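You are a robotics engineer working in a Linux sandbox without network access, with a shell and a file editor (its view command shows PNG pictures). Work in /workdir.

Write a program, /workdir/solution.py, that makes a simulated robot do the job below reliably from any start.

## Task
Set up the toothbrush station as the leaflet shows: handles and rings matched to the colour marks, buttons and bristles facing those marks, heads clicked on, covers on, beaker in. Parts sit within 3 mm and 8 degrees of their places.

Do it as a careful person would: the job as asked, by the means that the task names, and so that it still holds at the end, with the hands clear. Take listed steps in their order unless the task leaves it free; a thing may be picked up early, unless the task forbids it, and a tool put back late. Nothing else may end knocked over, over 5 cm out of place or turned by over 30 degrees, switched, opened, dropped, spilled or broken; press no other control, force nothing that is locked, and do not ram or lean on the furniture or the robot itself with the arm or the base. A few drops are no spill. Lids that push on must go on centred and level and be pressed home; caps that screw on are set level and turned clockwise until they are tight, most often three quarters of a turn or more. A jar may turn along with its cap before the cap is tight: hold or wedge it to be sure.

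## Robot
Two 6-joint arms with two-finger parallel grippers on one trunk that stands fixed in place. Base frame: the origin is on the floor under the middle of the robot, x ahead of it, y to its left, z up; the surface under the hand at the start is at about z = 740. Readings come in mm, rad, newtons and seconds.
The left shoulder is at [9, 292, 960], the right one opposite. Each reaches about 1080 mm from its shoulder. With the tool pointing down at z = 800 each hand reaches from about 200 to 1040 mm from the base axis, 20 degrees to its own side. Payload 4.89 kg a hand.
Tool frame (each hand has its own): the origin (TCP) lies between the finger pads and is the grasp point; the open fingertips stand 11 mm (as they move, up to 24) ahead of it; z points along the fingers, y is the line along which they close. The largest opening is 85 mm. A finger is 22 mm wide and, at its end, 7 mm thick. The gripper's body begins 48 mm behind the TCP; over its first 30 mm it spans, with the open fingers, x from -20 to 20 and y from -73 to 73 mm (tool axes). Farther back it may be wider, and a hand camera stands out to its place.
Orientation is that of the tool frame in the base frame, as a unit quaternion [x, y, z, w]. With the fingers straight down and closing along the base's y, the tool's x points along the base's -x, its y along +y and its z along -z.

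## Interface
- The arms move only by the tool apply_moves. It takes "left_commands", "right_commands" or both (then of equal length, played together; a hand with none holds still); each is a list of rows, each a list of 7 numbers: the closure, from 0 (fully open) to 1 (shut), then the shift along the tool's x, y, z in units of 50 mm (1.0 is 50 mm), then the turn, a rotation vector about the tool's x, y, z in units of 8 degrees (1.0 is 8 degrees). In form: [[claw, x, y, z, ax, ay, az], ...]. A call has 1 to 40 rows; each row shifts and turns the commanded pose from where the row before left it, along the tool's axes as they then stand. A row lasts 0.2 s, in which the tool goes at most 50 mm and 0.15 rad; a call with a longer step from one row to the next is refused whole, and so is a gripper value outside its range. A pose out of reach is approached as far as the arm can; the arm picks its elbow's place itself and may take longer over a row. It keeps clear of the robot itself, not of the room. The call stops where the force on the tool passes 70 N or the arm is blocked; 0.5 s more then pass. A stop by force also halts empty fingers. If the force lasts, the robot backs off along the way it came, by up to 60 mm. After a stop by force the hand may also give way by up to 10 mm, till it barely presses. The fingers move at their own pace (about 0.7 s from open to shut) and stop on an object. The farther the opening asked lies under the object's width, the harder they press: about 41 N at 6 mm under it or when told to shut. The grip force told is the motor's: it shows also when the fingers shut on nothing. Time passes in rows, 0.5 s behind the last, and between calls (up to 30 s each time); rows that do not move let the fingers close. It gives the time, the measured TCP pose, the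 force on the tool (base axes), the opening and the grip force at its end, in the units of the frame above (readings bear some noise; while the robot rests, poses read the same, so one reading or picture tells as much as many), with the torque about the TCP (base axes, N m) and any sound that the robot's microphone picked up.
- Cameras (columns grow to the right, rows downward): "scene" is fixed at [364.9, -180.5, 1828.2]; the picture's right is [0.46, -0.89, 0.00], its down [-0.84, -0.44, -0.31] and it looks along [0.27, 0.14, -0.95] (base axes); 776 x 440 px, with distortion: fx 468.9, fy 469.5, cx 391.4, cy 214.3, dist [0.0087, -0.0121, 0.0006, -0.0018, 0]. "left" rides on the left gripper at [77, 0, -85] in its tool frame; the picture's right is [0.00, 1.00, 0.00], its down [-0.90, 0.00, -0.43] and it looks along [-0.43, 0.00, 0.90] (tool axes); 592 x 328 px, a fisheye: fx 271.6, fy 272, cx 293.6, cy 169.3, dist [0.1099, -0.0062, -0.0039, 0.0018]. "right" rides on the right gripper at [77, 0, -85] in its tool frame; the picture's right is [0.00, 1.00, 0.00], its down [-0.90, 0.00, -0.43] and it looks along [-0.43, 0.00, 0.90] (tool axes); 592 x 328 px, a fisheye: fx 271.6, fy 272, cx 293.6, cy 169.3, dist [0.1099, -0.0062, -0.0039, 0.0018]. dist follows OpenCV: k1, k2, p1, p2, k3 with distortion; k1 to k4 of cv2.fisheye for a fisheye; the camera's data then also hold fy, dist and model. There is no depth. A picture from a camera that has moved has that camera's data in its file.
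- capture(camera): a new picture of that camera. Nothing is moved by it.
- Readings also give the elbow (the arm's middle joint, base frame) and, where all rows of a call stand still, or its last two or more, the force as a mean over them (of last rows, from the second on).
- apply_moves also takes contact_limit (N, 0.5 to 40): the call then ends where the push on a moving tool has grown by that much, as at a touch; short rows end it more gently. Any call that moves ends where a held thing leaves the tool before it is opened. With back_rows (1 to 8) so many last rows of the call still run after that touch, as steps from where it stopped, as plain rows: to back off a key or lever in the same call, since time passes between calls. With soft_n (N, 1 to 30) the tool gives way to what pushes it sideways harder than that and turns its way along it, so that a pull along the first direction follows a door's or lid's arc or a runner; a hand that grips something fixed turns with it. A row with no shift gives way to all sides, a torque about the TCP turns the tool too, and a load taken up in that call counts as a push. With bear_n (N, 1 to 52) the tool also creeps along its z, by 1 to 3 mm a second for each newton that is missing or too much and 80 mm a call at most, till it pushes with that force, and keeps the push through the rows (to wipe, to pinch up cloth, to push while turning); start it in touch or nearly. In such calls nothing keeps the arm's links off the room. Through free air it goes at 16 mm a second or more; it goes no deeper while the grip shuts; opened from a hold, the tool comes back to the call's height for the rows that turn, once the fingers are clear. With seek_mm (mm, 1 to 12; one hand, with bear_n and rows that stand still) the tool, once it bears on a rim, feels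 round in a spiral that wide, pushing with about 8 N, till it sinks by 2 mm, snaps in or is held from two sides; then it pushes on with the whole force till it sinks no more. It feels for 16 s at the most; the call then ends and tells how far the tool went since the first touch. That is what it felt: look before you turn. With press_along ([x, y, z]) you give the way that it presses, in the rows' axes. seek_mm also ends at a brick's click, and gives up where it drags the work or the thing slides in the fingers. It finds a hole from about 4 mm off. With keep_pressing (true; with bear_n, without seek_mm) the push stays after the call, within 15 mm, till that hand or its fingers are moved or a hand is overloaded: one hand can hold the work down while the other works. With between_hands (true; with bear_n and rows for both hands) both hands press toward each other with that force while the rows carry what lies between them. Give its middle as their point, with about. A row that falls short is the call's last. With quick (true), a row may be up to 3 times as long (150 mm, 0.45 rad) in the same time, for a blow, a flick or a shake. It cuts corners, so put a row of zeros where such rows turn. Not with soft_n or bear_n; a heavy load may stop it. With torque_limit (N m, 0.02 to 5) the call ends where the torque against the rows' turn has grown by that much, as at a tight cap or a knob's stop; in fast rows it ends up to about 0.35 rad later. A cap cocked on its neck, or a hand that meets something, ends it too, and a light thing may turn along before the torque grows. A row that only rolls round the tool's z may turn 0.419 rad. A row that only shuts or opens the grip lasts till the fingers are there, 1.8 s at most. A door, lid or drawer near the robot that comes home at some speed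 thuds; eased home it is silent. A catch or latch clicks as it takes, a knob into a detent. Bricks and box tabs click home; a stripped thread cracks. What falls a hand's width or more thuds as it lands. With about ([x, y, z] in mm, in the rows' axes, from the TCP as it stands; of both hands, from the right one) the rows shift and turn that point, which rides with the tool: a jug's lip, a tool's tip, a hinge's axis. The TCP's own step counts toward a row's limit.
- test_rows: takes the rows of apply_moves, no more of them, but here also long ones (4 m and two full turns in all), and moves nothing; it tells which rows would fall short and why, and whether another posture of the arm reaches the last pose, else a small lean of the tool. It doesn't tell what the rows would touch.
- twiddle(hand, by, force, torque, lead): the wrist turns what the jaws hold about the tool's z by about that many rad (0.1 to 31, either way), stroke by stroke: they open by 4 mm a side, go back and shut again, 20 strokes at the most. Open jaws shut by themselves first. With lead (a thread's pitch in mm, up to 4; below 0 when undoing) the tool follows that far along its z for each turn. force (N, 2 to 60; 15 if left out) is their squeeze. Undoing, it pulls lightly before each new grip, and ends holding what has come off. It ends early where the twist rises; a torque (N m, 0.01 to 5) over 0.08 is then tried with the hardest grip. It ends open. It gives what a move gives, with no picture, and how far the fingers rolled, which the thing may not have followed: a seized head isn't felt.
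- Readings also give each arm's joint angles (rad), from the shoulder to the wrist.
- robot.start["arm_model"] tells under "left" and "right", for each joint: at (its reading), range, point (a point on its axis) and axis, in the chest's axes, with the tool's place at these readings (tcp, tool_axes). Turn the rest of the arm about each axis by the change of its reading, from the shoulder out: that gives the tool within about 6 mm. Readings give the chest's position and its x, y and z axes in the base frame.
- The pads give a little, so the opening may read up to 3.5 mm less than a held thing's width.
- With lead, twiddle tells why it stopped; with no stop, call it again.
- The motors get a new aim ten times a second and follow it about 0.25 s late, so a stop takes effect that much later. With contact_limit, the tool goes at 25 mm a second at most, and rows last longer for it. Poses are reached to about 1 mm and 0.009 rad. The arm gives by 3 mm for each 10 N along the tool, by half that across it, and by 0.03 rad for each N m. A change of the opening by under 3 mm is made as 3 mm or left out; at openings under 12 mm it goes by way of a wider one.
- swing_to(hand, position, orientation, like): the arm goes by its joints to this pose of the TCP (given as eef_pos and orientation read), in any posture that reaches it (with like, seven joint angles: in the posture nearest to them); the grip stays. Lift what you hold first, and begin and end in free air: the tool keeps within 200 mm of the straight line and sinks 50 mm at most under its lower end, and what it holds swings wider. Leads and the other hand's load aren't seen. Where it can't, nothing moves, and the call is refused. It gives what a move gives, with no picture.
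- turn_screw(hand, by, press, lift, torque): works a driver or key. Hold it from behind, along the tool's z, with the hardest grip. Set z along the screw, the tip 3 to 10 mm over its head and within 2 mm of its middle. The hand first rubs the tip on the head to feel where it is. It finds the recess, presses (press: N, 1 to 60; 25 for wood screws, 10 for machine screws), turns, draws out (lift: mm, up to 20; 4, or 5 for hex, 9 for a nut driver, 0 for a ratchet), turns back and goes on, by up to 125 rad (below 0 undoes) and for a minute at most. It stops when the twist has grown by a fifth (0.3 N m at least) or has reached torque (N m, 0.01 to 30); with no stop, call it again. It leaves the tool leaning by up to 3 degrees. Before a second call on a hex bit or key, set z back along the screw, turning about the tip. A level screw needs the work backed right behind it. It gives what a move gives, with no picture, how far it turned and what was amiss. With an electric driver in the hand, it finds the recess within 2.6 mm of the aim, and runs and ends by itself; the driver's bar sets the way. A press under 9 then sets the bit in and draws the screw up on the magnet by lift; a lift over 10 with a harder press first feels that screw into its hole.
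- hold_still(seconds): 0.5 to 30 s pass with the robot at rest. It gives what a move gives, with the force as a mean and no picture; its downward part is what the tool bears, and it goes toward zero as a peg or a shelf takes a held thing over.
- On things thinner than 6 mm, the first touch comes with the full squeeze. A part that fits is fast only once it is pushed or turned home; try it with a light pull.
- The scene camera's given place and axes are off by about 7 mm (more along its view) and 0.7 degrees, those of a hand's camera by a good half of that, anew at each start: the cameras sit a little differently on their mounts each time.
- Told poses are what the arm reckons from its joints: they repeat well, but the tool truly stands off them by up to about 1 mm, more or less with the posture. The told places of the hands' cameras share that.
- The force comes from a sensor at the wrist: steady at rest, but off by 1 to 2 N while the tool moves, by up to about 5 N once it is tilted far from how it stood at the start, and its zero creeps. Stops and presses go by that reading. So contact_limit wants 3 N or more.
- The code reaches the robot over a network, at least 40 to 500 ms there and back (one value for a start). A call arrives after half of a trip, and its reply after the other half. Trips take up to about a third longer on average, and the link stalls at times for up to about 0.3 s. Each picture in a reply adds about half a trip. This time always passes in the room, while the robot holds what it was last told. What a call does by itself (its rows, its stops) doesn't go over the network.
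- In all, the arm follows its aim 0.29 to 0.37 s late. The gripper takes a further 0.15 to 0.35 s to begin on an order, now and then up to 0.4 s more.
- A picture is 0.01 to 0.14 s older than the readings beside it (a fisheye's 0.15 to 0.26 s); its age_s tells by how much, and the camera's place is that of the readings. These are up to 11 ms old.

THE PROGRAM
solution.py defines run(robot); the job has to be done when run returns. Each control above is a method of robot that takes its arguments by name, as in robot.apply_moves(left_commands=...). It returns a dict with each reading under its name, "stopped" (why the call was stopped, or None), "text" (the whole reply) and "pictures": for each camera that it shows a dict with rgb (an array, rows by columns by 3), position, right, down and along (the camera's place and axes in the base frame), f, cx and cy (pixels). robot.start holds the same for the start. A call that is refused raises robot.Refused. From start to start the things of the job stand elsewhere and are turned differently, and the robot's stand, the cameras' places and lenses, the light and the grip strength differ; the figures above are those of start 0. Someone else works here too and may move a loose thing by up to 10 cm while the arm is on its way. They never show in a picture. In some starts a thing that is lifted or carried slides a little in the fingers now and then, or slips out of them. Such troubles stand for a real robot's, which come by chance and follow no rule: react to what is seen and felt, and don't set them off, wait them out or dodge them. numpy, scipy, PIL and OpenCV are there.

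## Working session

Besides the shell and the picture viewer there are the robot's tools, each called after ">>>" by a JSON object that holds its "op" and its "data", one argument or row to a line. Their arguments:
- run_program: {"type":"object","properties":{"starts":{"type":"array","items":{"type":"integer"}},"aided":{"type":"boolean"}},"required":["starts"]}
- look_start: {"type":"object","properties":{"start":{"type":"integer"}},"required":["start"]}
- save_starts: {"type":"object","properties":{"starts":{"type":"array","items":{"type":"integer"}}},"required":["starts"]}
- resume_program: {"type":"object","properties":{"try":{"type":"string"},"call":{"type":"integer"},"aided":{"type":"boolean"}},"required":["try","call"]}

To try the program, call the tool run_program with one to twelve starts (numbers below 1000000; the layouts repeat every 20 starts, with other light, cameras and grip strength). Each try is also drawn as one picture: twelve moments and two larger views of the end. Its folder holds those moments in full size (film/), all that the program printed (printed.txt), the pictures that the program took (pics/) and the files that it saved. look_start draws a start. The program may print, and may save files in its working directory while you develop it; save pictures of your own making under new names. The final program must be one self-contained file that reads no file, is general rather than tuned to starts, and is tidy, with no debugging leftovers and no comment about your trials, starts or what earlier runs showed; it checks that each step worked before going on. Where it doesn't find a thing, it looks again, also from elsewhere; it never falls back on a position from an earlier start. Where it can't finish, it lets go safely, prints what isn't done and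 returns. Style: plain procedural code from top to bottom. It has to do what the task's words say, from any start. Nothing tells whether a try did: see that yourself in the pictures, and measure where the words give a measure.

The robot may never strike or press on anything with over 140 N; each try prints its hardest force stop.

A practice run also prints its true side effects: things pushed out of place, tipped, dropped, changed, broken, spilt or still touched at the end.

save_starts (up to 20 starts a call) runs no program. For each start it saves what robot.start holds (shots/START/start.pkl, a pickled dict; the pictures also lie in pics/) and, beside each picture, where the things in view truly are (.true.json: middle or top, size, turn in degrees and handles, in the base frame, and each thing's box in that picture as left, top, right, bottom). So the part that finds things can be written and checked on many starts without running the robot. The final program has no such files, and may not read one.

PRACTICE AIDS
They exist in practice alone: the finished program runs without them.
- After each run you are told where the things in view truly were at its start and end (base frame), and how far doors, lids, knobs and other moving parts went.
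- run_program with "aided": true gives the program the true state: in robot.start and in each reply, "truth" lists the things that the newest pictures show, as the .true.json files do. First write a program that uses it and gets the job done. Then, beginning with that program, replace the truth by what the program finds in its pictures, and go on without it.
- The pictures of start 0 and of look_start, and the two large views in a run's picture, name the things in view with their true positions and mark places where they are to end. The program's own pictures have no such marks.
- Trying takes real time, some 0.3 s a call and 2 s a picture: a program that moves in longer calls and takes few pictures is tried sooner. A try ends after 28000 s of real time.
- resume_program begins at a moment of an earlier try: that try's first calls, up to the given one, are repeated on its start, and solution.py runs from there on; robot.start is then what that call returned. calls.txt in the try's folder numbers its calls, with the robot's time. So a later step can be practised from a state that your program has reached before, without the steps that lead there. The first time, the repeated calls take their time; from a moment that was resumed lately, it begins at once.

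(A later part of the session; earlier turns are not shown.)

```bash
cd /workdir; cut -c1-210 runs/017_start0/out.txt | sed -E 's/\[ +/[/g; s/ +/ /g' | head -150
```

```text
survey True mount {'left': array([4.7, 2. , 5.6, 0. , 0.2, -0.4]), 'right': array([-2. , 4. , -2.8, -0.6, 0. , 0.2])}
 base err[0.7 -0.4 0. ] yaw-0; rack ; handle green err[0.9 -0.8 0.5] yaw-1; handle orange err[0.2 -0.1 0.9] yaw+1; handle purple err[1. -0.4 0.5] yaw+1; handle pink err[0.8 0.1 0.7] yaw+2; ring green
== install handle green slot 0 call 47 t 81.50 [609.9 41.2 740. ] {'merit': 44.8, 'hand': 'right', 'yaw': 0, 'last yaw': 0, 'pitch': 0, 'width': 27.0, 'clearance': 27.1}
 check #24 3 err[1.4 -0.3 0.6] yaw+1 ag 0.60 button 0.8
 pick #27 [0.5 0. 118.3] w 27.00 33.20 err[2.5 -0.2 0.6] yaw+4 {'yaw': 0, 'last yaw': 0, 'pitch': 0} clear 27.47
 held #28 [0.6 2.3 118.4] moved [0. 2.3 0.1] [-0.4 -0. 2.5] ag 0.54 err[2.1 0.4 0.1] yaw+1
 held #29 [0.3 2.1 118.6] moved [-0.2 -0.2 0.2] [0.2 -0. 0. ] ag 0.56 err[2.2 0.3 0.3] yaw+1
 goal [461.6 -53.3 754.2] vs base [0. 0. 0.] base err[1.1 0.1 0.2] yaw-0
 held #30 [0.9 1.9 118.8] moved [0.6 -0.3 0.2] [0.1 0.2 0.6] ag 0.54 err[2.1 0.5 -0.5] yaw+0
 goal [461.6 -53.2 754.3] vs base [0. 0. 0.] base err[1.1 0.1 0.3] yaw-0
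 held #31 [1.4 1.8 118.8] moved [0.5 -0. 0. ] [0.1 0.4 0.3] ag 0.49 err[1.6 0.7 -0.7] yaw+1
 lowered -0.47
 placed #33 [1.7 -0.3 -1.4] [-0.4 -0.4 -1.7] ag 0.57 err[2.6 -0.8 -0.6] yaw-1
 -> True
== install handle orange slot 1 call 75 t 143.20 [695.2 405.9 740.4] {'merit': 44.7, 'hand': 'left', 'yaw': 0, 'last yaw': 0, 'pitch': 0, 'width': 27.0, 'clearance': 29.2}
 check #36 3 err[0.4 -0.1 1.1] yaw+1 ag 0.70 button 0.9
 pick #39 [-0.8 0. 119.6] w 27.00 40.00 err[-0.3 0.2 0.9] yaw-1 {'yaw': 0, 'last yaw': 0, 'pitch': 0} clear 29.24
 held #40 [-1.8 0.9 119.3] moved [-1. 0.9 -0.2] [-0.1 -0.1 -0.3] ag 0.59 err[0.4 -0.2 0.5] yaw-1
 held #41 [-1.9 1.3 119.6] moved [-0.1 0.4 0.3] [-0. -0.1 -0.2] ag 0.54 err[0.9 -0. 0.2] yaw-1
 goal [503.9 -86.1 754.8] vs base [0. 0. 0.] base err[-0.3 0.7 0.8] yaw-0
 held #42 [-3. 1. 119.7] moved [-1.1 -0.4 0.2] [0. -0.6 -0.4] ag 0.52 err[0.8 -0.5 -0. ] yaw+0
 goal [503.9 -86.1 755. ] vs base [0. 0. 0.] base err[-0.3 0.7 1. ] yaw-0
 held #43 [-3.1 1.1 119.8] moved [-0.1 0.2 0.1] [-0. -0.1 0.4] ag 0.46 err[1.1 0.5 -0.5] yaw-1
 lowered -1.00
 placed #45 [0.7 -0. -1.1] [-0. -0.3 -0.2] ag 0.54 err[1.2 -0.3 0.4] yaw-0
 -> True
== install handle purple slot 2 call 105 t 199.90 [539.1 91.9 740. ] {'merit': 44.6, 'hand': 'right', 'yaw': 0, 'last yaw': 0, 'pitch': 0, 'width': 27.0, 'clearance': 29.9}
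 check #48 3 err[1.2 -0.6 0.7] yaw+4 ag 0.54 button 0.9
 pick #51 [0.2 0. 119.7] w 27.00 33.10 err[0.9 -0.8 0.7] yaw-1 {'yaw': 0, 'last yaw': 0, 'pitch': 0} clear 29.85
 held #52 [-1.2 0.6 120.6] moved [-1.4 0.6 0.9] [0.9 0.2 -0. ] ag 0.60 err[2.7 0.4 -1. ] yaw-1
 held #53 [-1.2 0.7 120.7] moved [0. 0.1 0.1] [-0.1 0. -0.2] ag 0.59 err[2.2 0.3 -1.1] yaw-1
 goal [548.8 -119.7 755. ] vs base [0. 0. 0.] base err[0.8 0.3 1. ] yaw-0
 held #54 [-1.4 0.5 120.7] moved [-0.2 -0.2 0. ] [0.1 0. -0. ] ag 0.55 err[2.8 0.2 -1.5] yaw-1
 goal [548.9 -119.8 754.8] vs base [0. 0. 0.] base err[0.9 0.2 0.8] yaw-0
 held #55 [-1. 0.5 120.9] moved [0.4 -0.1 0.2] [0.1 0.1 -0. ] ag 0.47 err[2.7 -0.5 -1.5] yaw-2
 lowered -1.79
 placed #57 [0.6 0.4 -2.1] [-0.5 0.1 0.2] ag 0.52 err[3.1 -0.4 -0.7] yaw-1
 -> True
== install handle pink slot 3 call 135 t 255.90 [842.8 -68.9 740.2] {'merit': 43.5, 'hand': 'right', 'yaw': 0, 'last yaw': 0, 'pitch': 0, 'width': 27.0, 'clearance': 29.8}
 check #60 3 err[1.3 0. 0.7] yaw+3 ag 0.68 button 0.8
 pick #63 [0.4 -0. 118.9] w 27.00 40.60 err[1.6 1. 0.7] yaw+3 {'yaw': 0, 'last yaw': 0, 'pitch': 0} clear 29.80
 held #64 [0.2 0.3 118.9] moved [-0.2 0.3 -0. ] [0.5 -0.1 0.5] ag 0.54 err[2.1 -0.3 -0.2] yaw+2
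 held #65 [0.7 0. 118.8] moved [0.5 -0.3 -0. ] [0.2 0.2 -0.1] ag 0.49 err[1.9 0.6 0.2] yaw+3
 goal [592.8 -153. 754.8] vs base [0. 0. 0.] base err[1.1 0.3 0.8] yaw-0
 held #66 [0.5 0.2 118.9] moved [-0.1 0.1 0. ] [-0. -0.1 1.1] ag 0.49 err[2.2 0.1 -0.1] yaw+2
 goal [592.8 -153. 754.7] vs base [0. 0. 0.] base err[1. 0.3 0.7] yaw-0
 held #67 [1.1 0. 119. ] moved [0.6 -0.1 0.1] [-0.1 0.3 -0.5] ag 0.35 err[1.8 0.2 -0.4] yaw+2
 lowered -0.52
 placed #69 [-0.2 -0.5 -0.2] [-0.2 0.3 -2.3] ag 0.47 err[1.8 -0.3 1. ] yaw-1
 -> True
== install ring purple slot 2 call 164 t 304.40 [667.4 51.2 740. ] {'merit': 44.8, 'hand': 'right', 'yaw': 0, 'last yaw': 0, 'pitch': 0, 'width': 22.0, 'clearance': 16.3}
 check #72 3 err[1.5 -1. 0.5] ag 0.57 
 pick #75 [0.1 0. 26.9] w 22.40 23.10 err[1.9 0. 0.3] {'yaw': 0, 'last yaw': 0, 'pitch': 0} clear 22.12
 held #76 [0.3 1.4 27. ] moved [0.2 1.4 0.1] [-0.1 0.2 0. ] ag 0.46 err[2.6 -0.1 0.3]
 held #77 [0.2 1.2 27.1] moved [-0.1 -0.2 0.1] [-0. 0.1 0. ] ag 0.52 err[2.1 -0.3 0.2]
 goal [549.3 -119.1 872.8] vs base [-0.3 1. 0. ] base err[0.9 -0.1 0.8] yaw-0
 held #78 [0.2 1.9 27.2] moved [-0. 0.7 0.1] [-0.1 0.1 0. ] ag 0.48 err[3.1 0.1 0.1]
 goal [549.2 -118.9 872.8] vs base [-0.5 1. 0. ] base err[1. 0.1 0.8] yaw-0
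 held #79 [-3.4 2.2 32.4] moved [-3.6 0.3 5.2] [-0.1 0.7 -0. ] ag 0.34 err[5.6 -2.3 -5.1]
 lowered -6.38
 placed #81 [0.8 0.2 -1.8] [-0.1 1.2 -0. ] ag 0.39 err[3.1 -0.2 -0.5]
 -> True
== install ring green slot 0 call 192 t 353.80 [527.6 141.5 740. ] {'merit': 44.8, 'hand': 'left', 'yaw': 0, 'last yaw': 0, 'pitch': 0, 'width': 22.0, 'clearance': 29.9}
 check #84 3 err[0.6 -0.3 0.5] ag 0.62 
 pick #87 [0.3 0. 27.2] w 21.70 18.90 err[1.2 -0.6 0.3] {'yaw': 0, 'last yaw': 0, 'pitch': 0} clear 29.88
 held #88 [0.3 0.5 27.3] moved [-0. 0.5 0.1] [-0. -0.1 0. ] ag 0.61 err[1.4 0.4 0.4]
 held #89 [0.3 0.7 27.4] moved [0. 0.3 0.1] [-0. -0. 0.] ag 0.57 err[0.8 0.4 0.1]
 goal [460. -52.6 872.8] vs base [-0.7 0.1 0. ] base err[0. 0.2 0.8] yaw-0
 held #90 [0.1 0.7 27.5] moved [-0.2 -0.1 0. ] [0. -0.1 -0. ] ag 0.50 err[1.3 -0.4 -0.1]
 goal [460.1 -52.8 873. ] vs base [-0.4 0.1 0. ] base err[-0.2 0.3 1. ] yaw-0
 held #91 [0. 0.4 27.5] moved [-0.1 -0.3 0. ] [-0. 0.1 -0. ] ag 0.31 err[0.9 -0.4 -0.6]
 lowered -1.06
 placed #93 [1.7 -0.1 -2.4] [0.5 1.3 0. ] ag 0.44 err[2.4 -1. -0.9]
 -> True
== install ring orange slot 1 call 222 t 405.30 [606.4 449.3 740. ] {'merit': 44.7, 'hand': 'left', 'yaw': 0, 'last yaw': 0, 'pitch': 0, 'width': 22.0, 'clearance': 29.4}
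 check #96 3 err[1. 0.3 0.5] ag 0.66 
 pick #99 [-0. 0. 26.7] w 22.40 22.20 err[1.8 0.5 0.2] {'yaw': 0, 'last yaw': 0, 'pitch': 0} clear 29.41
 held #100 [0.2 0.8 26.9] moved [0.2 0.8 0.2] [-0.1 0. -0. ] ag 0.57 err[1.5 0.5 -0.4]
 held #101 [0.5 0.6 27.1] moved [0.3 -0.3 0.2] [0. 0.2 -0. ] ag 0.60 err[1.3 0.1 -0.1]
 goal [503.2 -85.8 873.1] vs base [-0.9 0.1 0. ] base err[-0.4 0.3 1.1] yaw-0
 held #102 [0.2 0.5 27. ] moved [-0.3 -0. -0. ] [-0. -0.4 0. ] ag 0.54 err[1. -0.6 -0.7]
 goal [503.3 -86. 873.1] vs base [-0.6 0.2 0. ] base err[-0.5 0.3 1.1] yaw-0
 held #103 [-2.6 1. 30.3] moved [-2.8 0.4 3.3] [-0.1 1. 0. ] ag 0.35 err[3.5 -1.7 -3.1]
 lowered -4.71
 placed #105 [-0.2 0.7 0.4] [-0.1 1.2 0. ] ag 0.44 err[0.7 0.6 2. ]
 -> True
== install ring pink slot 3 call 250 t 455.10 [769.4 166.6 740. ] {'merit': 44.4, 'hand': 'left', 'yaw': 0, 'last yaw': 0, 'pitch': 0, 'width': 22.0, 'clearance': 18.7}
 check #108 3 err[0.3 -0.1 0.5] ag 0.67 
 pick #111 [-0.5 0. 27. ] w 21.30 18.70 err[1. 0.4 0.5] {'yaw': 0, 'last yaw': 0, 'pitch': 0} clear 18.70
 held #112 [-0.2 0.7 27.2] moved [0.3 0.7 0.1] [-0. -0.1 0. ] ag 0.56 err[1.3 -0.6 -0.4]
 held #113 [-0.3 0.9 27.2] moved [-0.1 0.2 0.1] [-0. -0.1 -0. ] ag 0.55 err[1. 0.4 -0.2]
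 goal [591.1 -152.5 873. ] vs base [-0.4 -0.1 0. ] base err[-0.3 0.6 1. ] yaw-0
 held #114 [-0.4 1. 27.3] moved [-0.1 0.1 0.1] [-0. 0. 0.] ag 0.53 err[1.3 0.4 -0.5]
 goal [591.3 -152.5 873. ] vs base [-0.3 -0. 0. ] base err[-0.3 0.6 1.1] yaw-0
 held #115 [-0.2 1. 27.4] moved [0.2 -0. 0.1] [0. 0.6 0. ] ag 0.40 err[1.2 -0.4 0.1]
 lowered -1.49
 placed #117 [0.2 0.1 -0.4] [-0.4 0.6 0. ] ag 0.43 err[0.5 0.5 1.1]
 -> True
== install head slot 0 call 278 t 502.20 [643.8 -307.2 748.1] {'merit': 43.2, 'hand': 'right', 'yaw': 0, 'last yaw': 0, 'pitch': 0, 'width': 13.5, 'clearance': 9.1}
 check #120 3 err[0.9 -0.4 0.7] yaw+1 ag 0.64 
 pick #123 None w 28.50 0.10 None {'yaw': 0, 'last yaw': 0, 'pitch': 0} clear 9.69
 -> False
== install head slot 0 call 294 t 541.90 [635.9 -417.1 748.7] {'merit': 43.4, 'hand': 'right', 'yaw': 0, 'last yaw': 0, 'pitch': 0, 'width': 13.5, 'clearance': 9.7}
 check #126 3 ag 0.55 
 pick #129 None w 28.50 0.00 None {'yaw': 0, 'last yaw': 0, 'pitch': 0} clear 7.00
 -> False
== install head slot 0 call 308 t 578.60 [639.8 -361.7 749.2] {'merit': 42.6, 'hand': 'right', 'yaw': 0, 'last yaw': 0, 'pitch': 0, 'width': 13.5, 'clearance': 7.1}
 check #132 3 err[1. -0.2 1.5] yaw+2 ag 0.59 
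 pick #135 None w 28.50 0.00 None {'yaw': 0, 'last yaw': 0, 'pitch': 0} clear 7.43
 -> False
== install head slot 0 call 322 t 618.10 [643.6 -307.1 749.5] {'merit': 42.7, 'hand': 'right', 'yaw': 0, 'last yaw': 0, 'pitch': 0, 'width': 13.5, 'clearance': 7.4}
 check #138 3 err[0.7 -0.5 1.3] yaw-3 ag 0.64 
 pick #141 [0. 0. 32.6] w 13.70 41.40 err[1.2 0.1 1.2] yaw-2 {'yaw': 0, 'last yaw': 0, 'pitch': 0} clear 7.29
 held #142 [-5.5 -0.4 39.6] moved [-5.6 -0.4 7. ] [0.3 -7.8 -0. ] ag 0.43 err[1. -0.8 -6.2] yaw-2
 held #143 [-5.5 0.9 40.7] moved [0.1 1.3 1.1] [-0.4 1.2 -2.1] ag 0.40 err[1. -0.7 -7.3] yaw+0 truetilt8
 goal [461.5 -52.9 881.8] vs base [0.1 0.6 0. ] base err[-0.1 0.8 1.3] yaw-0
 held #144 [-5.7 1.3 40.7] moved [-0.2 0.3 -0.1] [-0.1 0. -0.8] ag 0.45 err[1. -0.5 -7.4] yaw+1 truetilt8
 goal [462. -53.6 881.1] vs base [1.3 0.7 0. ] base err[-1.9 2. 1.3] yaw-0
 held #145 [-2.5 1.3 42.2] moved [3.1 0. 1.6] [-0. 4.3 -0.1] ag 0.46 err[0.1 0.4 -9.2] yaw+2 truetilt10
 lowered 14.08
 click False F 36.10 h 2.51
 !! call 349 t 679.80 install [462.7 -52.8 924.6] F [0.2 -0.3 0. ] w 28.90 thud
 placed #147 [-2.9 0.2 5.8] [0.7 1.1 4.6] ag 0.29 
 -> False
== install head slot 1 call 352 t 682.40 [635.5 -417. 749.4] {'merit': 42.7, 'hand': 'right', 'yaw': 0, 'last yaw': 0, 'pitch': 0, 'width': 13.5, 'clearance': 7.3}
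 check #150 3 ag 0.59 
 pick #153 None w 28.90 0.00 None {'yaw': 0, 'last yaw': 0, 'pitch': 0} clear 7.07
 -> False
== install head slot 1 call 366 t 714.90 [640.7 -361.8 749.1] {'merit': 42.6, 'hand': 'right', 'yaw': 0, 'last yaw': 0, 'pitch': 0, 'width': 13.5, 'clearance': 7.0}
 check #156 3 err[0.7 0.1 1.1] yaw-2 ag 0.60 
 pick #159 None w 28.90 0.10 None {'yaw': 0, 'last yaw': 0, 'pitch': 0} clear 7.01
 -> False
== install head slot 1 call 380 t 749.10 [636.1 -416.6 749. ] {'merit': 42.6, 'hand': 'right', 'yaw': 0, 'last yaw': 0, 'pitch': 0, 'width': 13.5, 'clearance': 7.0}
 check #162 3 ag 0.57 
 pick #165 None w 28.90 0.00 None {'yaw': 0, 'last yaw': 0, 'pitch': 0} clear 6.96
 -> False
== install head slot 1 call 394 t 781.60 [640.7 -361.7 749. ] {'merit': 42.6, 'hand': 'right', 'yaw': 0, 'last yaw': 0, 'pitch': 0, 'width': 13.5, 'clearance': 6.9}
 check #168 3 err[0.6 -0.1 1.1] yaw+0 ag 0.59 
 pick #171 None w 28.90 0.00 None {'yaw': 0, 'last yaw': 0, 'pitch': 0} clear 7.00
 -> False
== install cover slot 0 call 408 t 814.30 [751.4 -154.3 740. ] {'merit': 45.0, 'hand': 'right', 'yaw': 0, 'last yaw': 0, 'pitch': 0, 'width': 26.0, 'clearance': 32.6}
 check #174 3 err[1.5 -0.1 0. ] ag 0.68 
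 pick #177 [0.4 -0. 75.1] w 26.20 23.50 err[1.8 1.4 -0. ] {'yaw': 0, 'last yaw': 0, 'pitch': 0} clear 32.60
 held #178 [1.4 0.6 75.1] moved [1. 0.6 -0. ] [0.2 0.5 -0. ] ag 0.51 err[1.3 0.8 -0.4] truetilt7
 held #179 [4.8 1.1 64.9] moved [3.4 0.5 -10.2] [0. -2.4 -0. ] ag 0.50 err[-4.7 3.2 9.2] truetilt14
 goal [474.9 -68.1 862.1] vs base [-0. 0.5 0. ] base err[-4.5 -1.1 0.2] yaw-1
 held #180 [1.8 1.2 74.9] moved [-3. 0.1 10. ] [-0.1 2.1 0. ] ag 0.56 err[1.8 1. 0.9] truetilt24
 goal [501.1 -89.4 841.8] vs base [-0. 0. 0.] base err[-3.8 -0.7 -2.4] yaw-2
 held #181 [2. 1. 74.9] moved [0.2 -0.2 0. ] [0.1 0. -0. ] ag 0.34 err[1.1 0.7 1.4] truetilt40
 held #182 [3.3 1. 72.6] moved [1.3 -0. -2.3] [0.7 4.6 0.1] ag 0.40 err[1. -0.7 3.8] truetilt40
```

```bash
cd /workdir && ls && ls dev runs && wc -l dev/*.py
```

```text
dev
pics
runs
shots
solution.py
start0
tmp
dev:
build.py
cal20.pkl
cal_start0.pkl
dbg0.py
dbg1.py
geo.py
lib0.py
lib1.py
mont.py
off.py
p1_motion.py
p2_camera.py
p3_shapes.py
p4_find.py
p5_plan.py
p6_look.py
p7_work.py

runs:
002_start1
003_start0
004_start0
005_start0
006_start0
007_start0
008_start1
008_start7
009_start0
009_start10
009_start2
009_start3
009_start4
009_start5
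009_start6
009_start8
009_start9
010_start11
010_start12
010_start13
010_start14
010_start15
010_start16
010_start17
010_start18
010_start19
011_start0
012_start0
013_start0
014_start0
015_start0
016_start0
017_start0
    5 dev/build.py
   15 dev/dbg0.py
   66 dev/dbg1.py
   52 dev/geo.py
   36 dev/lib0.py
   74 dev/lib1.py
   15 dev/mont.py
   52 dev/off.py
  162 dev/p1_motion.py
   78 dev/p2_camera.py
  204 dev/p3_shapes.py
  150 dev/p4_find.py
  122 dev/p5_plan.py
  179 dev/p6_look.py
  248 dev/p7_work.py
 1458 total
```

```bash
cd /workdir && cat dev/p1_motion.py dev/p2_camera.py dev/p3_shapes.py
```

```text
import cv2
import numpy as np
from scipy import ndimage
from scipy.optimize import linear_sum_assignment
from scipy.spatial.transform import Rotation

TABLE = 740.0
TRAVEL_HEIGHT = 1050.0
LOOK_HEIGHT = 1015.0
UP = np.array([0.0, 0.0, 1.0])
FINGERS_DOWN = np.diag([-1.0, 1.0, -1.0])
SIDE = {"left": 1, "right": -1}
CAMERA_AT = np.array([77.0, 0.0, -85.0])
CAMERA_LOOKS = np.array([-0.43, 0.0, 0.903])

state = {}


# ---------------------------------------------------------------- geometry

def unit(v):
    return v / (np.linalg.norm(v, axis=-1, keepdims=True) + 1e-12)


def wrap(degrees):
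    return (degrees + 180) % 360 - 180


def turn(rotation_vector):
    """The matrix of a rotation vector in degrees."""
    return Rotation.from_rotvec(rotation_vector, degrees=True).as_matrix()


def turn_of(matrix):
    return Rotation.from_matrix(matrix).as_rotvec(degrees=True)


def yaw_of(matrix):
    return np.degrees(np.arctan2(-matrix[0, 1], matrix[1, 1]))


def tilt_of(matrix):
    return np.degrees(np.arccos(min(1.0, abs(matrix[2, 2]))))


def pointing_down(yaw, pitch=0.0):
    """Tool axes: the camera looks along the heading yaw, the fingers lean that way by pitch."""
    return turn([0, 0, yaw]) @ turn([0, -pitch, 0]) @ FINGERS_DOWN


def at_height(place, z):
    return np.array([place[0], place[1], z], float)


# ---------------------------------------------------------------- the arms

def tool_pose(hand):
    reading = state["reading"]
    return np.array(reading[hand + "_eef_pos"], float), Rotation.from_quat(reading[hand + "_orientation"]).as_matrix()


def posture(hand, place, axes):
    """For a tool pose: the arm's heading, its stretch (817 mm at most) and its wrist roll (175 degrees at most)."""
    wrist = place - 242 * axes[:, 2] - state["shoulder"][hand]
    heading = np.arctan2(wrist[1], wrist[0]) + SIDE[hand] * np.arcsin(min(1.0, 133.3 / np.hypot(*wrist[:2])))
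    across = np.array([-np.sin(heading), np.cos(heading), 0.0])
    link = unit(np.cross(axes[:, 2], across))
    bend = wrist - 99.7 * link
    stretch = np.linalg.norm(bend - across * (bend @ across))
    return np.degrees(heading), stretch, np.degrees(np.arctan2(link @ -axes[:, 1], link @ -axes[:, 0]))


def in_reach(hand, place, axes, longest=808, roll=166):
    _, stretch, wrist_roll = posture(hand, place, axes)
    return stretch <= longest and abs(wrist_roll) <= roll


def leaned(hand, place, axes):
    """The tool axes, leaned outward as far as it takes to reach the place."""
    for _ in range(120):
        heading, stretch, _ = posture(hand, place, axes)
        if stretch <= 810:
            break
        axes = turn(turn([0, 0, heading]) @ [0, -0.3, 0]) @ axes
    return axes


def lean_and_yaw(hand, place, axes):
    """Splits the tool axes into a lean and a yaw that is unwound as the wrist is."""
    back = -axes[:, 2]
    lean = unit(np.cross(UP, back)) * np.degrees(np.arccos(np.clip(back[2], -1, 1)))
    heading, _, roll = posture(hand, place, axes)
    return lean, heading + roll + wrap(yaw_of(turn(-lean) @ axes) - heading - roll)


def path(hand, start, goals, step):
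    """Poses from the start through the goals, one for each row."""
    poses = []
    for goal in goals:
        (lean0, yaw0), (lean1, yaw1) = lean_and_yaw(hand, *start), lean_and_yaw(hand, *goal)
        swing = np.hypot(np.linalg.norm(lean1 - lean0), yaw1 - yaw0)
        count = int(max(1, np.ceil(np.linalg.norm(goal[0] - start[0]) / step), np.ceil(swing / 7.5)))
        for share in np.arange(1, count + 1) / count:
            place = start[0] + share * (goal[0] - start[0])
            axes = turn(lean0 + share * (lean1 - lean0)) @ pointing_down(yaw0 + share * (yaw1 - yaw0))
            poses.append((place, leaned(hand, place, axes)))
        start = goal
    return poses


def closure(hand):
    return float(np.clip(1 - state["opening"][hand] / 85, 0, 1))


def play(robot, hand, rows, **options):
    """Plays the rows; returns why they were stopped, if they were."""
    for first in range(0, len(rows), 40):
        state["reading"] = robot.apply_moves(**{hand + "_commands": rows[first:first + 40]}, **options)
        state["snapped"] = state.get("snapped") or "snap" in str(state["reading"].get("heard"))
        if state["reading"]["stopped"]:
            break
    return state["reading"]["stopped"]


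def move(robot, hand, *goals, step=45.0, rest=3, **options):
    """Moves the tool through the goals (place, axes) and lets it come to rest."""
    place, axes = tool_pose(hand)
    rows = []
    for next_place, next_axes in path(hand, (place, axes), goals, step):
        swing = turn_of(axes.T @ next_axes)
        count = int(np.linalg.norm(swing) // 8.4) + 1
        for _ in range(count):
            rows.append([closure(hand), *(axes.T @ (next_place - place) / 50 / count).tolist(), *(swing / 8 / count).tolist()])
            axes = axes @ turn(swing / count)
        place = next_place
    return play(robot, hand, rows + [[closure(hand), 0, 0, 0, 0, 0, 0]] * rest, **options)


def set_fingers(robot, hand, opening):
    state["opening"][hand] = opening
    play(robot, hand, [[closure(hand), 0, 0, 0, 0, 0, 0]])
    return state["reading"][hand + "_gripper_width"]


def finger_reach(opening):
    """How far the fingertips stand ahead of the TCP."""
    return np.sqrt(57.15 ** 2 - (opening / 2 - 5.4) ** 2) - 32.4


def viewing_pose(target, height, yaw, pitch):
    """The tool pose at this height from which the camera looks at the target."""
    axes = pointing_down(yaw, pitch)
    line, camera = axes @ CAMERA_LOOKS, axes @ CAMERA_AT
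    place = target + line * (height + camera[2] - target[2]) / line[2] - camera
    return np.clip(place, [340, -600, 0], [940, 650, height]), axes


def start_up(robot):
    chest = np.array(robot.start["chest position"])
    state.update(reading=robot.start, opening={hand: 85.0 for hand in SIDE},
                 shoulder={hand: chest + robot.start["arm_model"][hand]["point"][0] for hand in SIDE},
                 mount={hand: np.zeros(6) for hand in SIDE}, parked=set(), things=[], held=None)


# ---------------------------------------------------------------- pictures

def look(robot, hand):
    """A view: a picture of the hand's camera with all that is needed to measure in it."""
    picture = robot.capture(camera=hand)["pictures"][hand]
    return make_view(hand, picture, tool_pose(hand), state["reading"][hand + "_gripper_width"])


def make_view(hand, picture, tool, opening):
    told_axes = Rotation.from_matrix(np.array([picture["right"], picture["down"], picture["along"]]).T).as_matrix()
    view = {"hand": hand, "tool": tool, "opening": opening, "rgb": picture["rgb"].astype(np.float32), "maps": {},
            "told": (np.array(picture["position"], float), told_axes), "dist": np.array(picture["dist"], float),
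            "focal": np.array([picture["f"], picture["fy"]]), "middle": np.array([picture["cx"], picture["cy"]])}
    return mounted(view)


def shifted(view, mount):
    """The view with its camera shifted (mm) and turned (degrees) from where it is told to be."""
    place, axes = view["told"]
    return dict(view, place=place + axes @ mount[:3], axes=axes @ turn(mount[3:]))


def mounted(view):
    """The view with the measured mount of its camera, and with a mask of what the fingers leave free."""
    view = shifted(view, state["mount"][view["hand"]])
    free = np.ones(view["rgb"].shape[:2], np.uint8)
    place, axes = view["tool"]
    for points in finger_blocks(view["opening"]):
        cv2.fillConvexPoly(free, cv2.convexHull(project(view, place + points @ axes.T).round().astype(np.int32)), 0)
    return dict(view, free=cv2.erode(free, np.ones((3, 3), np.uint8)).astype(np.float32))


def finger_blocks(opening):
    """The corners of convex blocks that make up both fingers, in the tool frame."""
    y, z = opening / 2, finger_reach(opening)
    blocks = [(11, [(y, z), (y + 7.5, z), (y + 12, z - 14), (y + 22, z - 40), (y, z - 40)]),
              (19.5, [(y + 1, z - 42), (y + 5, z - 37), (y + 12, z - 37), (y + 28, z - 42), (y + 34, z - 52),
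                      (62, -48), (62, -75), (6, -75)])]
    return [np.array([(x, side * b, c) for x in (-half, half) for b, c in corners]) for half, corners in blocks for side in (-1, 1)]


def project(view, points):
    """Pixels of points in the base frame, through the fisheye."""
    q = (points - view["place"]) @ view["axes"]
    radius = np.hypot(q[..., 0], q[..., 1]) + 1e-9
    angle = np.arctan2(radius, q[..., 2])
    bent = angle * np.polyval([*view["dist"][::-1], 1], angle ** 2)
    return q[..., :2] * (bent / radius)[..., None] * view["focal"] + view["middle"]


def sample(image, pixels):
    """The image's values at the pixels; 0 outside it."""
    flat = pixels.reshape(-1, 2).astype(np.float32)
    rows = np.resize(flat, (len(flat) // 1000 + 1, 1000, 2))
    values = cv2.remap(image, rows, None, cv2.INTER_LINEAR)
    return values.reshape(-1, *image.shape[2:])[:len(flat)].reshape(*pixels.shape[:-1], *image.shape[2:])


# Each paint's hue, the spread of its hue and the saturation that it has at least.
PAINTS = {"green": (135, 32, 0.2), "orange": (21, 22, 0.42), "purple": (268, 32, 0.2), "pink": (338, 28, 0.12),
          "teal": (182, 17, 0.45), "table": (211, 19, 0.14), "wood": (33, 20, 0.2)}
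COLOURS = ("green", "orange", "purple", "pink")


def paint_map(view, paint):
    """How well each pixel matches the paint, from 0 to 1."""
    maps = view["maps"]
    if not maps:
        hue, saturation, value = cv2.split(cv2.cvtColor(cv2.GaussianBlur(view["rgb"], (0, 0), 0.6) / 255, cv2.COLOR_RGB2HSV))
        for name, (middle, spread, least) in PAINTS.items():
            maps[name] = (np.clip(2.5 * (1 - abs(wrap(hue - middle)) / spread), 0, 1)
                          * np.clip(0.5 + (saturation - least) / min(0.16, 0.8 * least), 0, 1) * np.clip(value * 25 - 0.8, 0, 1))
        maps["coloured"] = np.max([maps[name] for name in COLOURS], axis=0)
        maps["white"] = view["rgb"].min(axis=2) / 255
        maps["dark"] = 1 - value
    return maps[paint]


# ---------------------------------------------------------------- shapes
# A solid is a list of convex pieces (paint, points); later pieces hide earlier ones. Its origin is the middle of
# its foot, and its front (button, bristles, colour marks) faces -y.

SOCKETS = (-115.0, -60.0, -5.0, 50.0)
SEAT = 110.0
BASE_TOP = 34.0
PEGS = (-82.5, -27.5, 27.5, 82.5)
RACK_TOP = 8.0


def rim(z, a, b=None, power=2.0, x=0.0, y=0.0):
    """Points on a level ellipse, or on a rounded box if the power is higher."""
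    angles = np.linspace(0, 2 * np.pi, 48, endpoint=False)
    flat = np.c_[np.cos(angles), np.sin(angles)]
    flat = np.sign(flat) * abs(flat) ** (2 / power) * [a, b or a] + [x, y]
    return np.c_[flat, np.full(len(flat), z)]


def box(xs, ys, zs):
    return np.array([(x, y, z) for x in xs for y in ys for z in zs], float)


def cone(*levels):
    return np.vstack([rim(z, radius) for z, radius in levels])


def disc(z, radius, *ys):
    """An upright disc that faces the front."""
    return np.vstack([rim(y, radius, y=z)[:, [0, 2, 1]] for y in ys])


def base_solid(marks):
    return ([("white", box((-150, 150), (-45, 45), (2, BASE_TOP))), ("dark", rim(BASE_TOP, 26.3, x=SEAT))]
            + [("dark", box((x - 16.2, x + 16.2), (-14.2, 14.2), [BASE_TOP])) for x in SOCKETS]
            + [(colour, box((x - 16.3, x + 16.3), (-38.3, -23.5), [BASE_TOP])) for colour, x in zip(marks, SOCKETS)])


def handle_solid(colour):
    return [(colour, np.vstack([rim(z, 15.5, 13.5, 3.3) for z in (0.5, 117.5)])),
            ("white", cone((118, 6.6), (127, 6.6))), ("any", cone((127, 2), (148.5, 2)))]


def ring_solid(colour):
    return [(colour, cone((0.5, 10.9), (8.5, 10.9))), ("any", rim(8.3, 7.4))]


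HEAD = [("white", cone((0.5, 6.7), (26, 6.7), (42, 3.8))), ("white", cone((42, 3.8), (58, 3.4))),
        ("white", np.vstack([disc(63.5, 5.8, -8.5), disc(63.5, 6.7, -1.7, 3)]))]
COVER = [("any", cone((0, 12.6), (79, 12.6))), ("white", cone((78.8, 13.2), (83.8, 13.2)))]
BEAKER = [("teal", cone((0.5, 24.7), (82, 28.7))), ("any", rim(82, 27))]
RACK = [("white", box((-104.7, 104.7), (-27, 27), (5, RACK_TOP)))]


def solid_of(kind, colour):
    return {"handle": handle_solid(colour), "ring": ring_solid(colour), "head": HEAD, "cover": COVER, "beaker": BEAKER}[kind]


def length_of(solid):
    return max(points[:, 2].max() for _, points in solid)


def placed(pose, points):
    return pose[0] + np.asarray(points, float) @ pose[1].T


def relative(frame, pose):
    return (pose[0] - frame[0]) @ frame[1], frame[1].T @ pose[1]


def joined(frame, pose):
    return placed(frame, pose[0]), frame[1] @ pose[1]


def inverse(pose):
    return relative(pose, (np.zeros(3), np.eye(3)))


def upright(place, yaw=0.0, z=TABLE):
    return at_height(place, z), turn([0, 0, yaw])


def nudged(pose, frame, change):
    """The pose, shifted (mm) and turned (degrees) along and about the axes of the frame."""
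    return joined(joined(frame, (change[:3], turn(change[3:6]))), relative(frame, pose))


# ---------------------------------------------------------------- fitting solids to pictures

def silhouette(view, solid, pose):
    """For each piece: its paint, points of its visible outline, their pixels and the outward directions there."""
    hulls = []
    for paint, points in solid:
        seen = (placed(pose, points) - view["place"]) @ view["axes"]
        if seen[:, 2].min() < 10:
            return []
        flat = (seen[:, :2] / seen[:, 2:] * view["focal"]).astype(np.float32)
        corners = cv2.convexHull(flat, returnPoints=False).ravel()
        corners = np.append(corners, corners[0])
        hulls.append((paint, points[corners], flat[corners]))
    outlines = []
    for index, (paint, points, flat) in enumerate(hulls):
        run = np.r_[0, np.cumsum(np.linalg.norm(np.diff(flat, axis=0), axis=1))]
        stations = np.arange(1.0, run[-1], max(2.0, run[-1] / 160))
        here, ahead = (np.stack([np.interp(at, run, column) for column in points.T], 1) for at in (stations, stations + 0.1))
        seen = (placed(pose, here) - view["place"]) @ view["axes"]
        keep = np.ones(len(here), bool)
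        for other, (other_paint, _, corners) in enumerate(hulls):
            if other > index or (other < index and other_paint == paint):
                sides = unit(np.diff(corners, axis=0))[:, ::-1] * [1, -1]
                outside = (seen[:, :2] / seen[:, 2:] * view["focal"]) @ sides.T - np.sum(sides * corners[:-1], axis=1)
                keep &= outside.max(axis=1) > 1
        pixels = project(view, placed(pose, here[keep]))
        normals = unit(project(view, placed(pose, ahead[keep])) - pixels)[:, ::-1] * [1, -1]
        if len(pixels):
            outlines.append((paint, here[keep], pixels, normals))
    return outlines


def edge_profiles(view, paint, pixels, normals, reach):
    """Along each normal: the steps taken, the picture's slope, and how much each step looks like the paint's edge."""
    steps = np.arange(-np.ceil(reach) - 4, np.ceil(reach) + 4.1, 0.5)
    line = pixels[:, None] + steps[:, None] * normals[:, None]
    rgb = sample(view["rgb"], line)
    slope = np.sqrt((rgb[:, 5:-3] - rgb[:, 3:-5]) ** 2 @ [0.4, 0.45, 0.15])
    strength = slope / (slope + 4 + 0.03 * rgb[:, 4:-4].max(axis=2))
    if paint != "any":
        match = sample(paint_map(view, paint), line)
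        drop = match[:, :-8] - match[:, 8:]
        strength *= np.clip(drop * (14 if paint in ("white", "dark") else 2), 0, 1)
    free = sample(view["free"], line[:, 4:-4]) > 0.99
    return steps[4:-4], slope, strength * free, free[:, len(free.T) // 2]


def find_edges(view, solid, pose, reach):
    """Points of the solid's outline, the edges found within reach (mm) of them, their normals and their weights."""
    found = [(np.zeros((0, 3)), np.zeros((0, 2)), np.zeros((0, 2)), np.zeros(0))]
    for paint, points, pixels, normals in silhouette(view, solid, pose):
        span = max(1.5, reach * view["focal"][0] / np.linalg.norm(placed(pose, points.mean(axis=0)) - view["place"]))
        steps, slope, strength, free = edge_profiles(view, paint, pixels, normals, span)
        is_peak = (slope >= np.roll(slope, 1, axis=1)) & (slope >= np.roll(slope, -1, axis=1)) & (abs(steps) <= span + 1)
        merit = strength * is_peak * np.exp(-0.5 * (steps / span) ** 2)
        rows, best = np.arange(len(points)), merit.argmax(axis=1)
        share = np.clip(slope - 0.55 * slope[rows, best, None], 0, None) * (abs(steps - steps[best, None]) <= 1.5)
        offset = share @ steps / (share.sum(axis=1) + 1e-9)
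        weight = (strength * is_peak)[rows, best] * (merit[rows, best] > 0.1)
        found.append((points[free], (pixels + offset[:, None] * normals)[free], normals[free], weight[free]))
    return [np.concatenate(column) for column in zip(*found)]


def misses(view, pose, edges):
    points, pixels, normals, _ = edges
    return np.sum((project(view, placed(pose, points)) - pixels) * normals, axis=1)


def without(view, solid, pose):
    """The view with the solid masked out."""
    free = view["free"].copy()
    for _, points in solid:
        cv2.fillConvexPoly(free, cv2.convexHull(project(view, placed(pose, points)).round().astype(np.int32)), 0)
    return dict(view, free=np.minimum(view["free"], cv2.erode(free, np.ones((5, 5), np.uint8))))


def agreement(views, solid, pose, reach=0.7):
    """The share of the solid's outline that lies on edges of the pictures."""
    shares = [np.zeros(10)]
    for view in views:
        edges = find_edges(view, solid, pose, reach)
        span = max(1.0, reach * view["focal"][0] / np.linalg.norm(pose[0] - view["place"]))
        shares.append(edges[3] * np.exp(-0.5 * (misses(view, pose, edges) / span) ** 2))
    return np.concatenate(shares).mean()


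def fit(views, solid, pose, slack, reaches=(4, 2, 1, 0.7), frame=None):
    """Moves the solid onto its edges in the views; returns its pose and the change made.

    slack tells how far it is expected to be off along and about the frame's axes. With twelve values, the
    last six are those of the camera's mount, which is then measured too.
    """
    slack, frame = np.array(slack, float), frame or pose
    loose = np.flatnonzero(slack)
    change = np.zeros(len(slack))

    def seen(values):
        return [shifted(view, state["mount"][view["hand"]] + values[6:]) for view in views] if len(values) > 6 else views

    def errors(values):
        moved = nudged(pose, frame, values)
        return np.concatenate([misses(view, moved, found) for view, found in zip(seen(values), edges)])

    for reach in reaches:
        edges = [find_edges(view, solid, nudged(pose, frame, change), reach) for view in seen(change)]
        weights = np.concatenate([found[3] for found in edges])
        error = errors(change)
        slopes = np.stack([(errors(change + 0.01 * np.eye(len(slack))[k]) - error) / 0.01 for k in loose], axis=1)
        step = np.zeros(len(loose))
        for width in (2.0, 1.0, 0.6, 0.5, 0.5):
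            trust = weights / (1 + ((error + slopes @ step) / (width * max(1.0, reach))) ** 2)
            normal = slopes.T @ (slopes * trust[:, None]) + np.diag(slack[loose] ** -2)
            step = -np.linalg.solve(normal, slopes.T @ (trust * error) + change[loose] / slack[loose] ** 2)
        change[loose] += step
    return nudged(pose, frame, change), change
```

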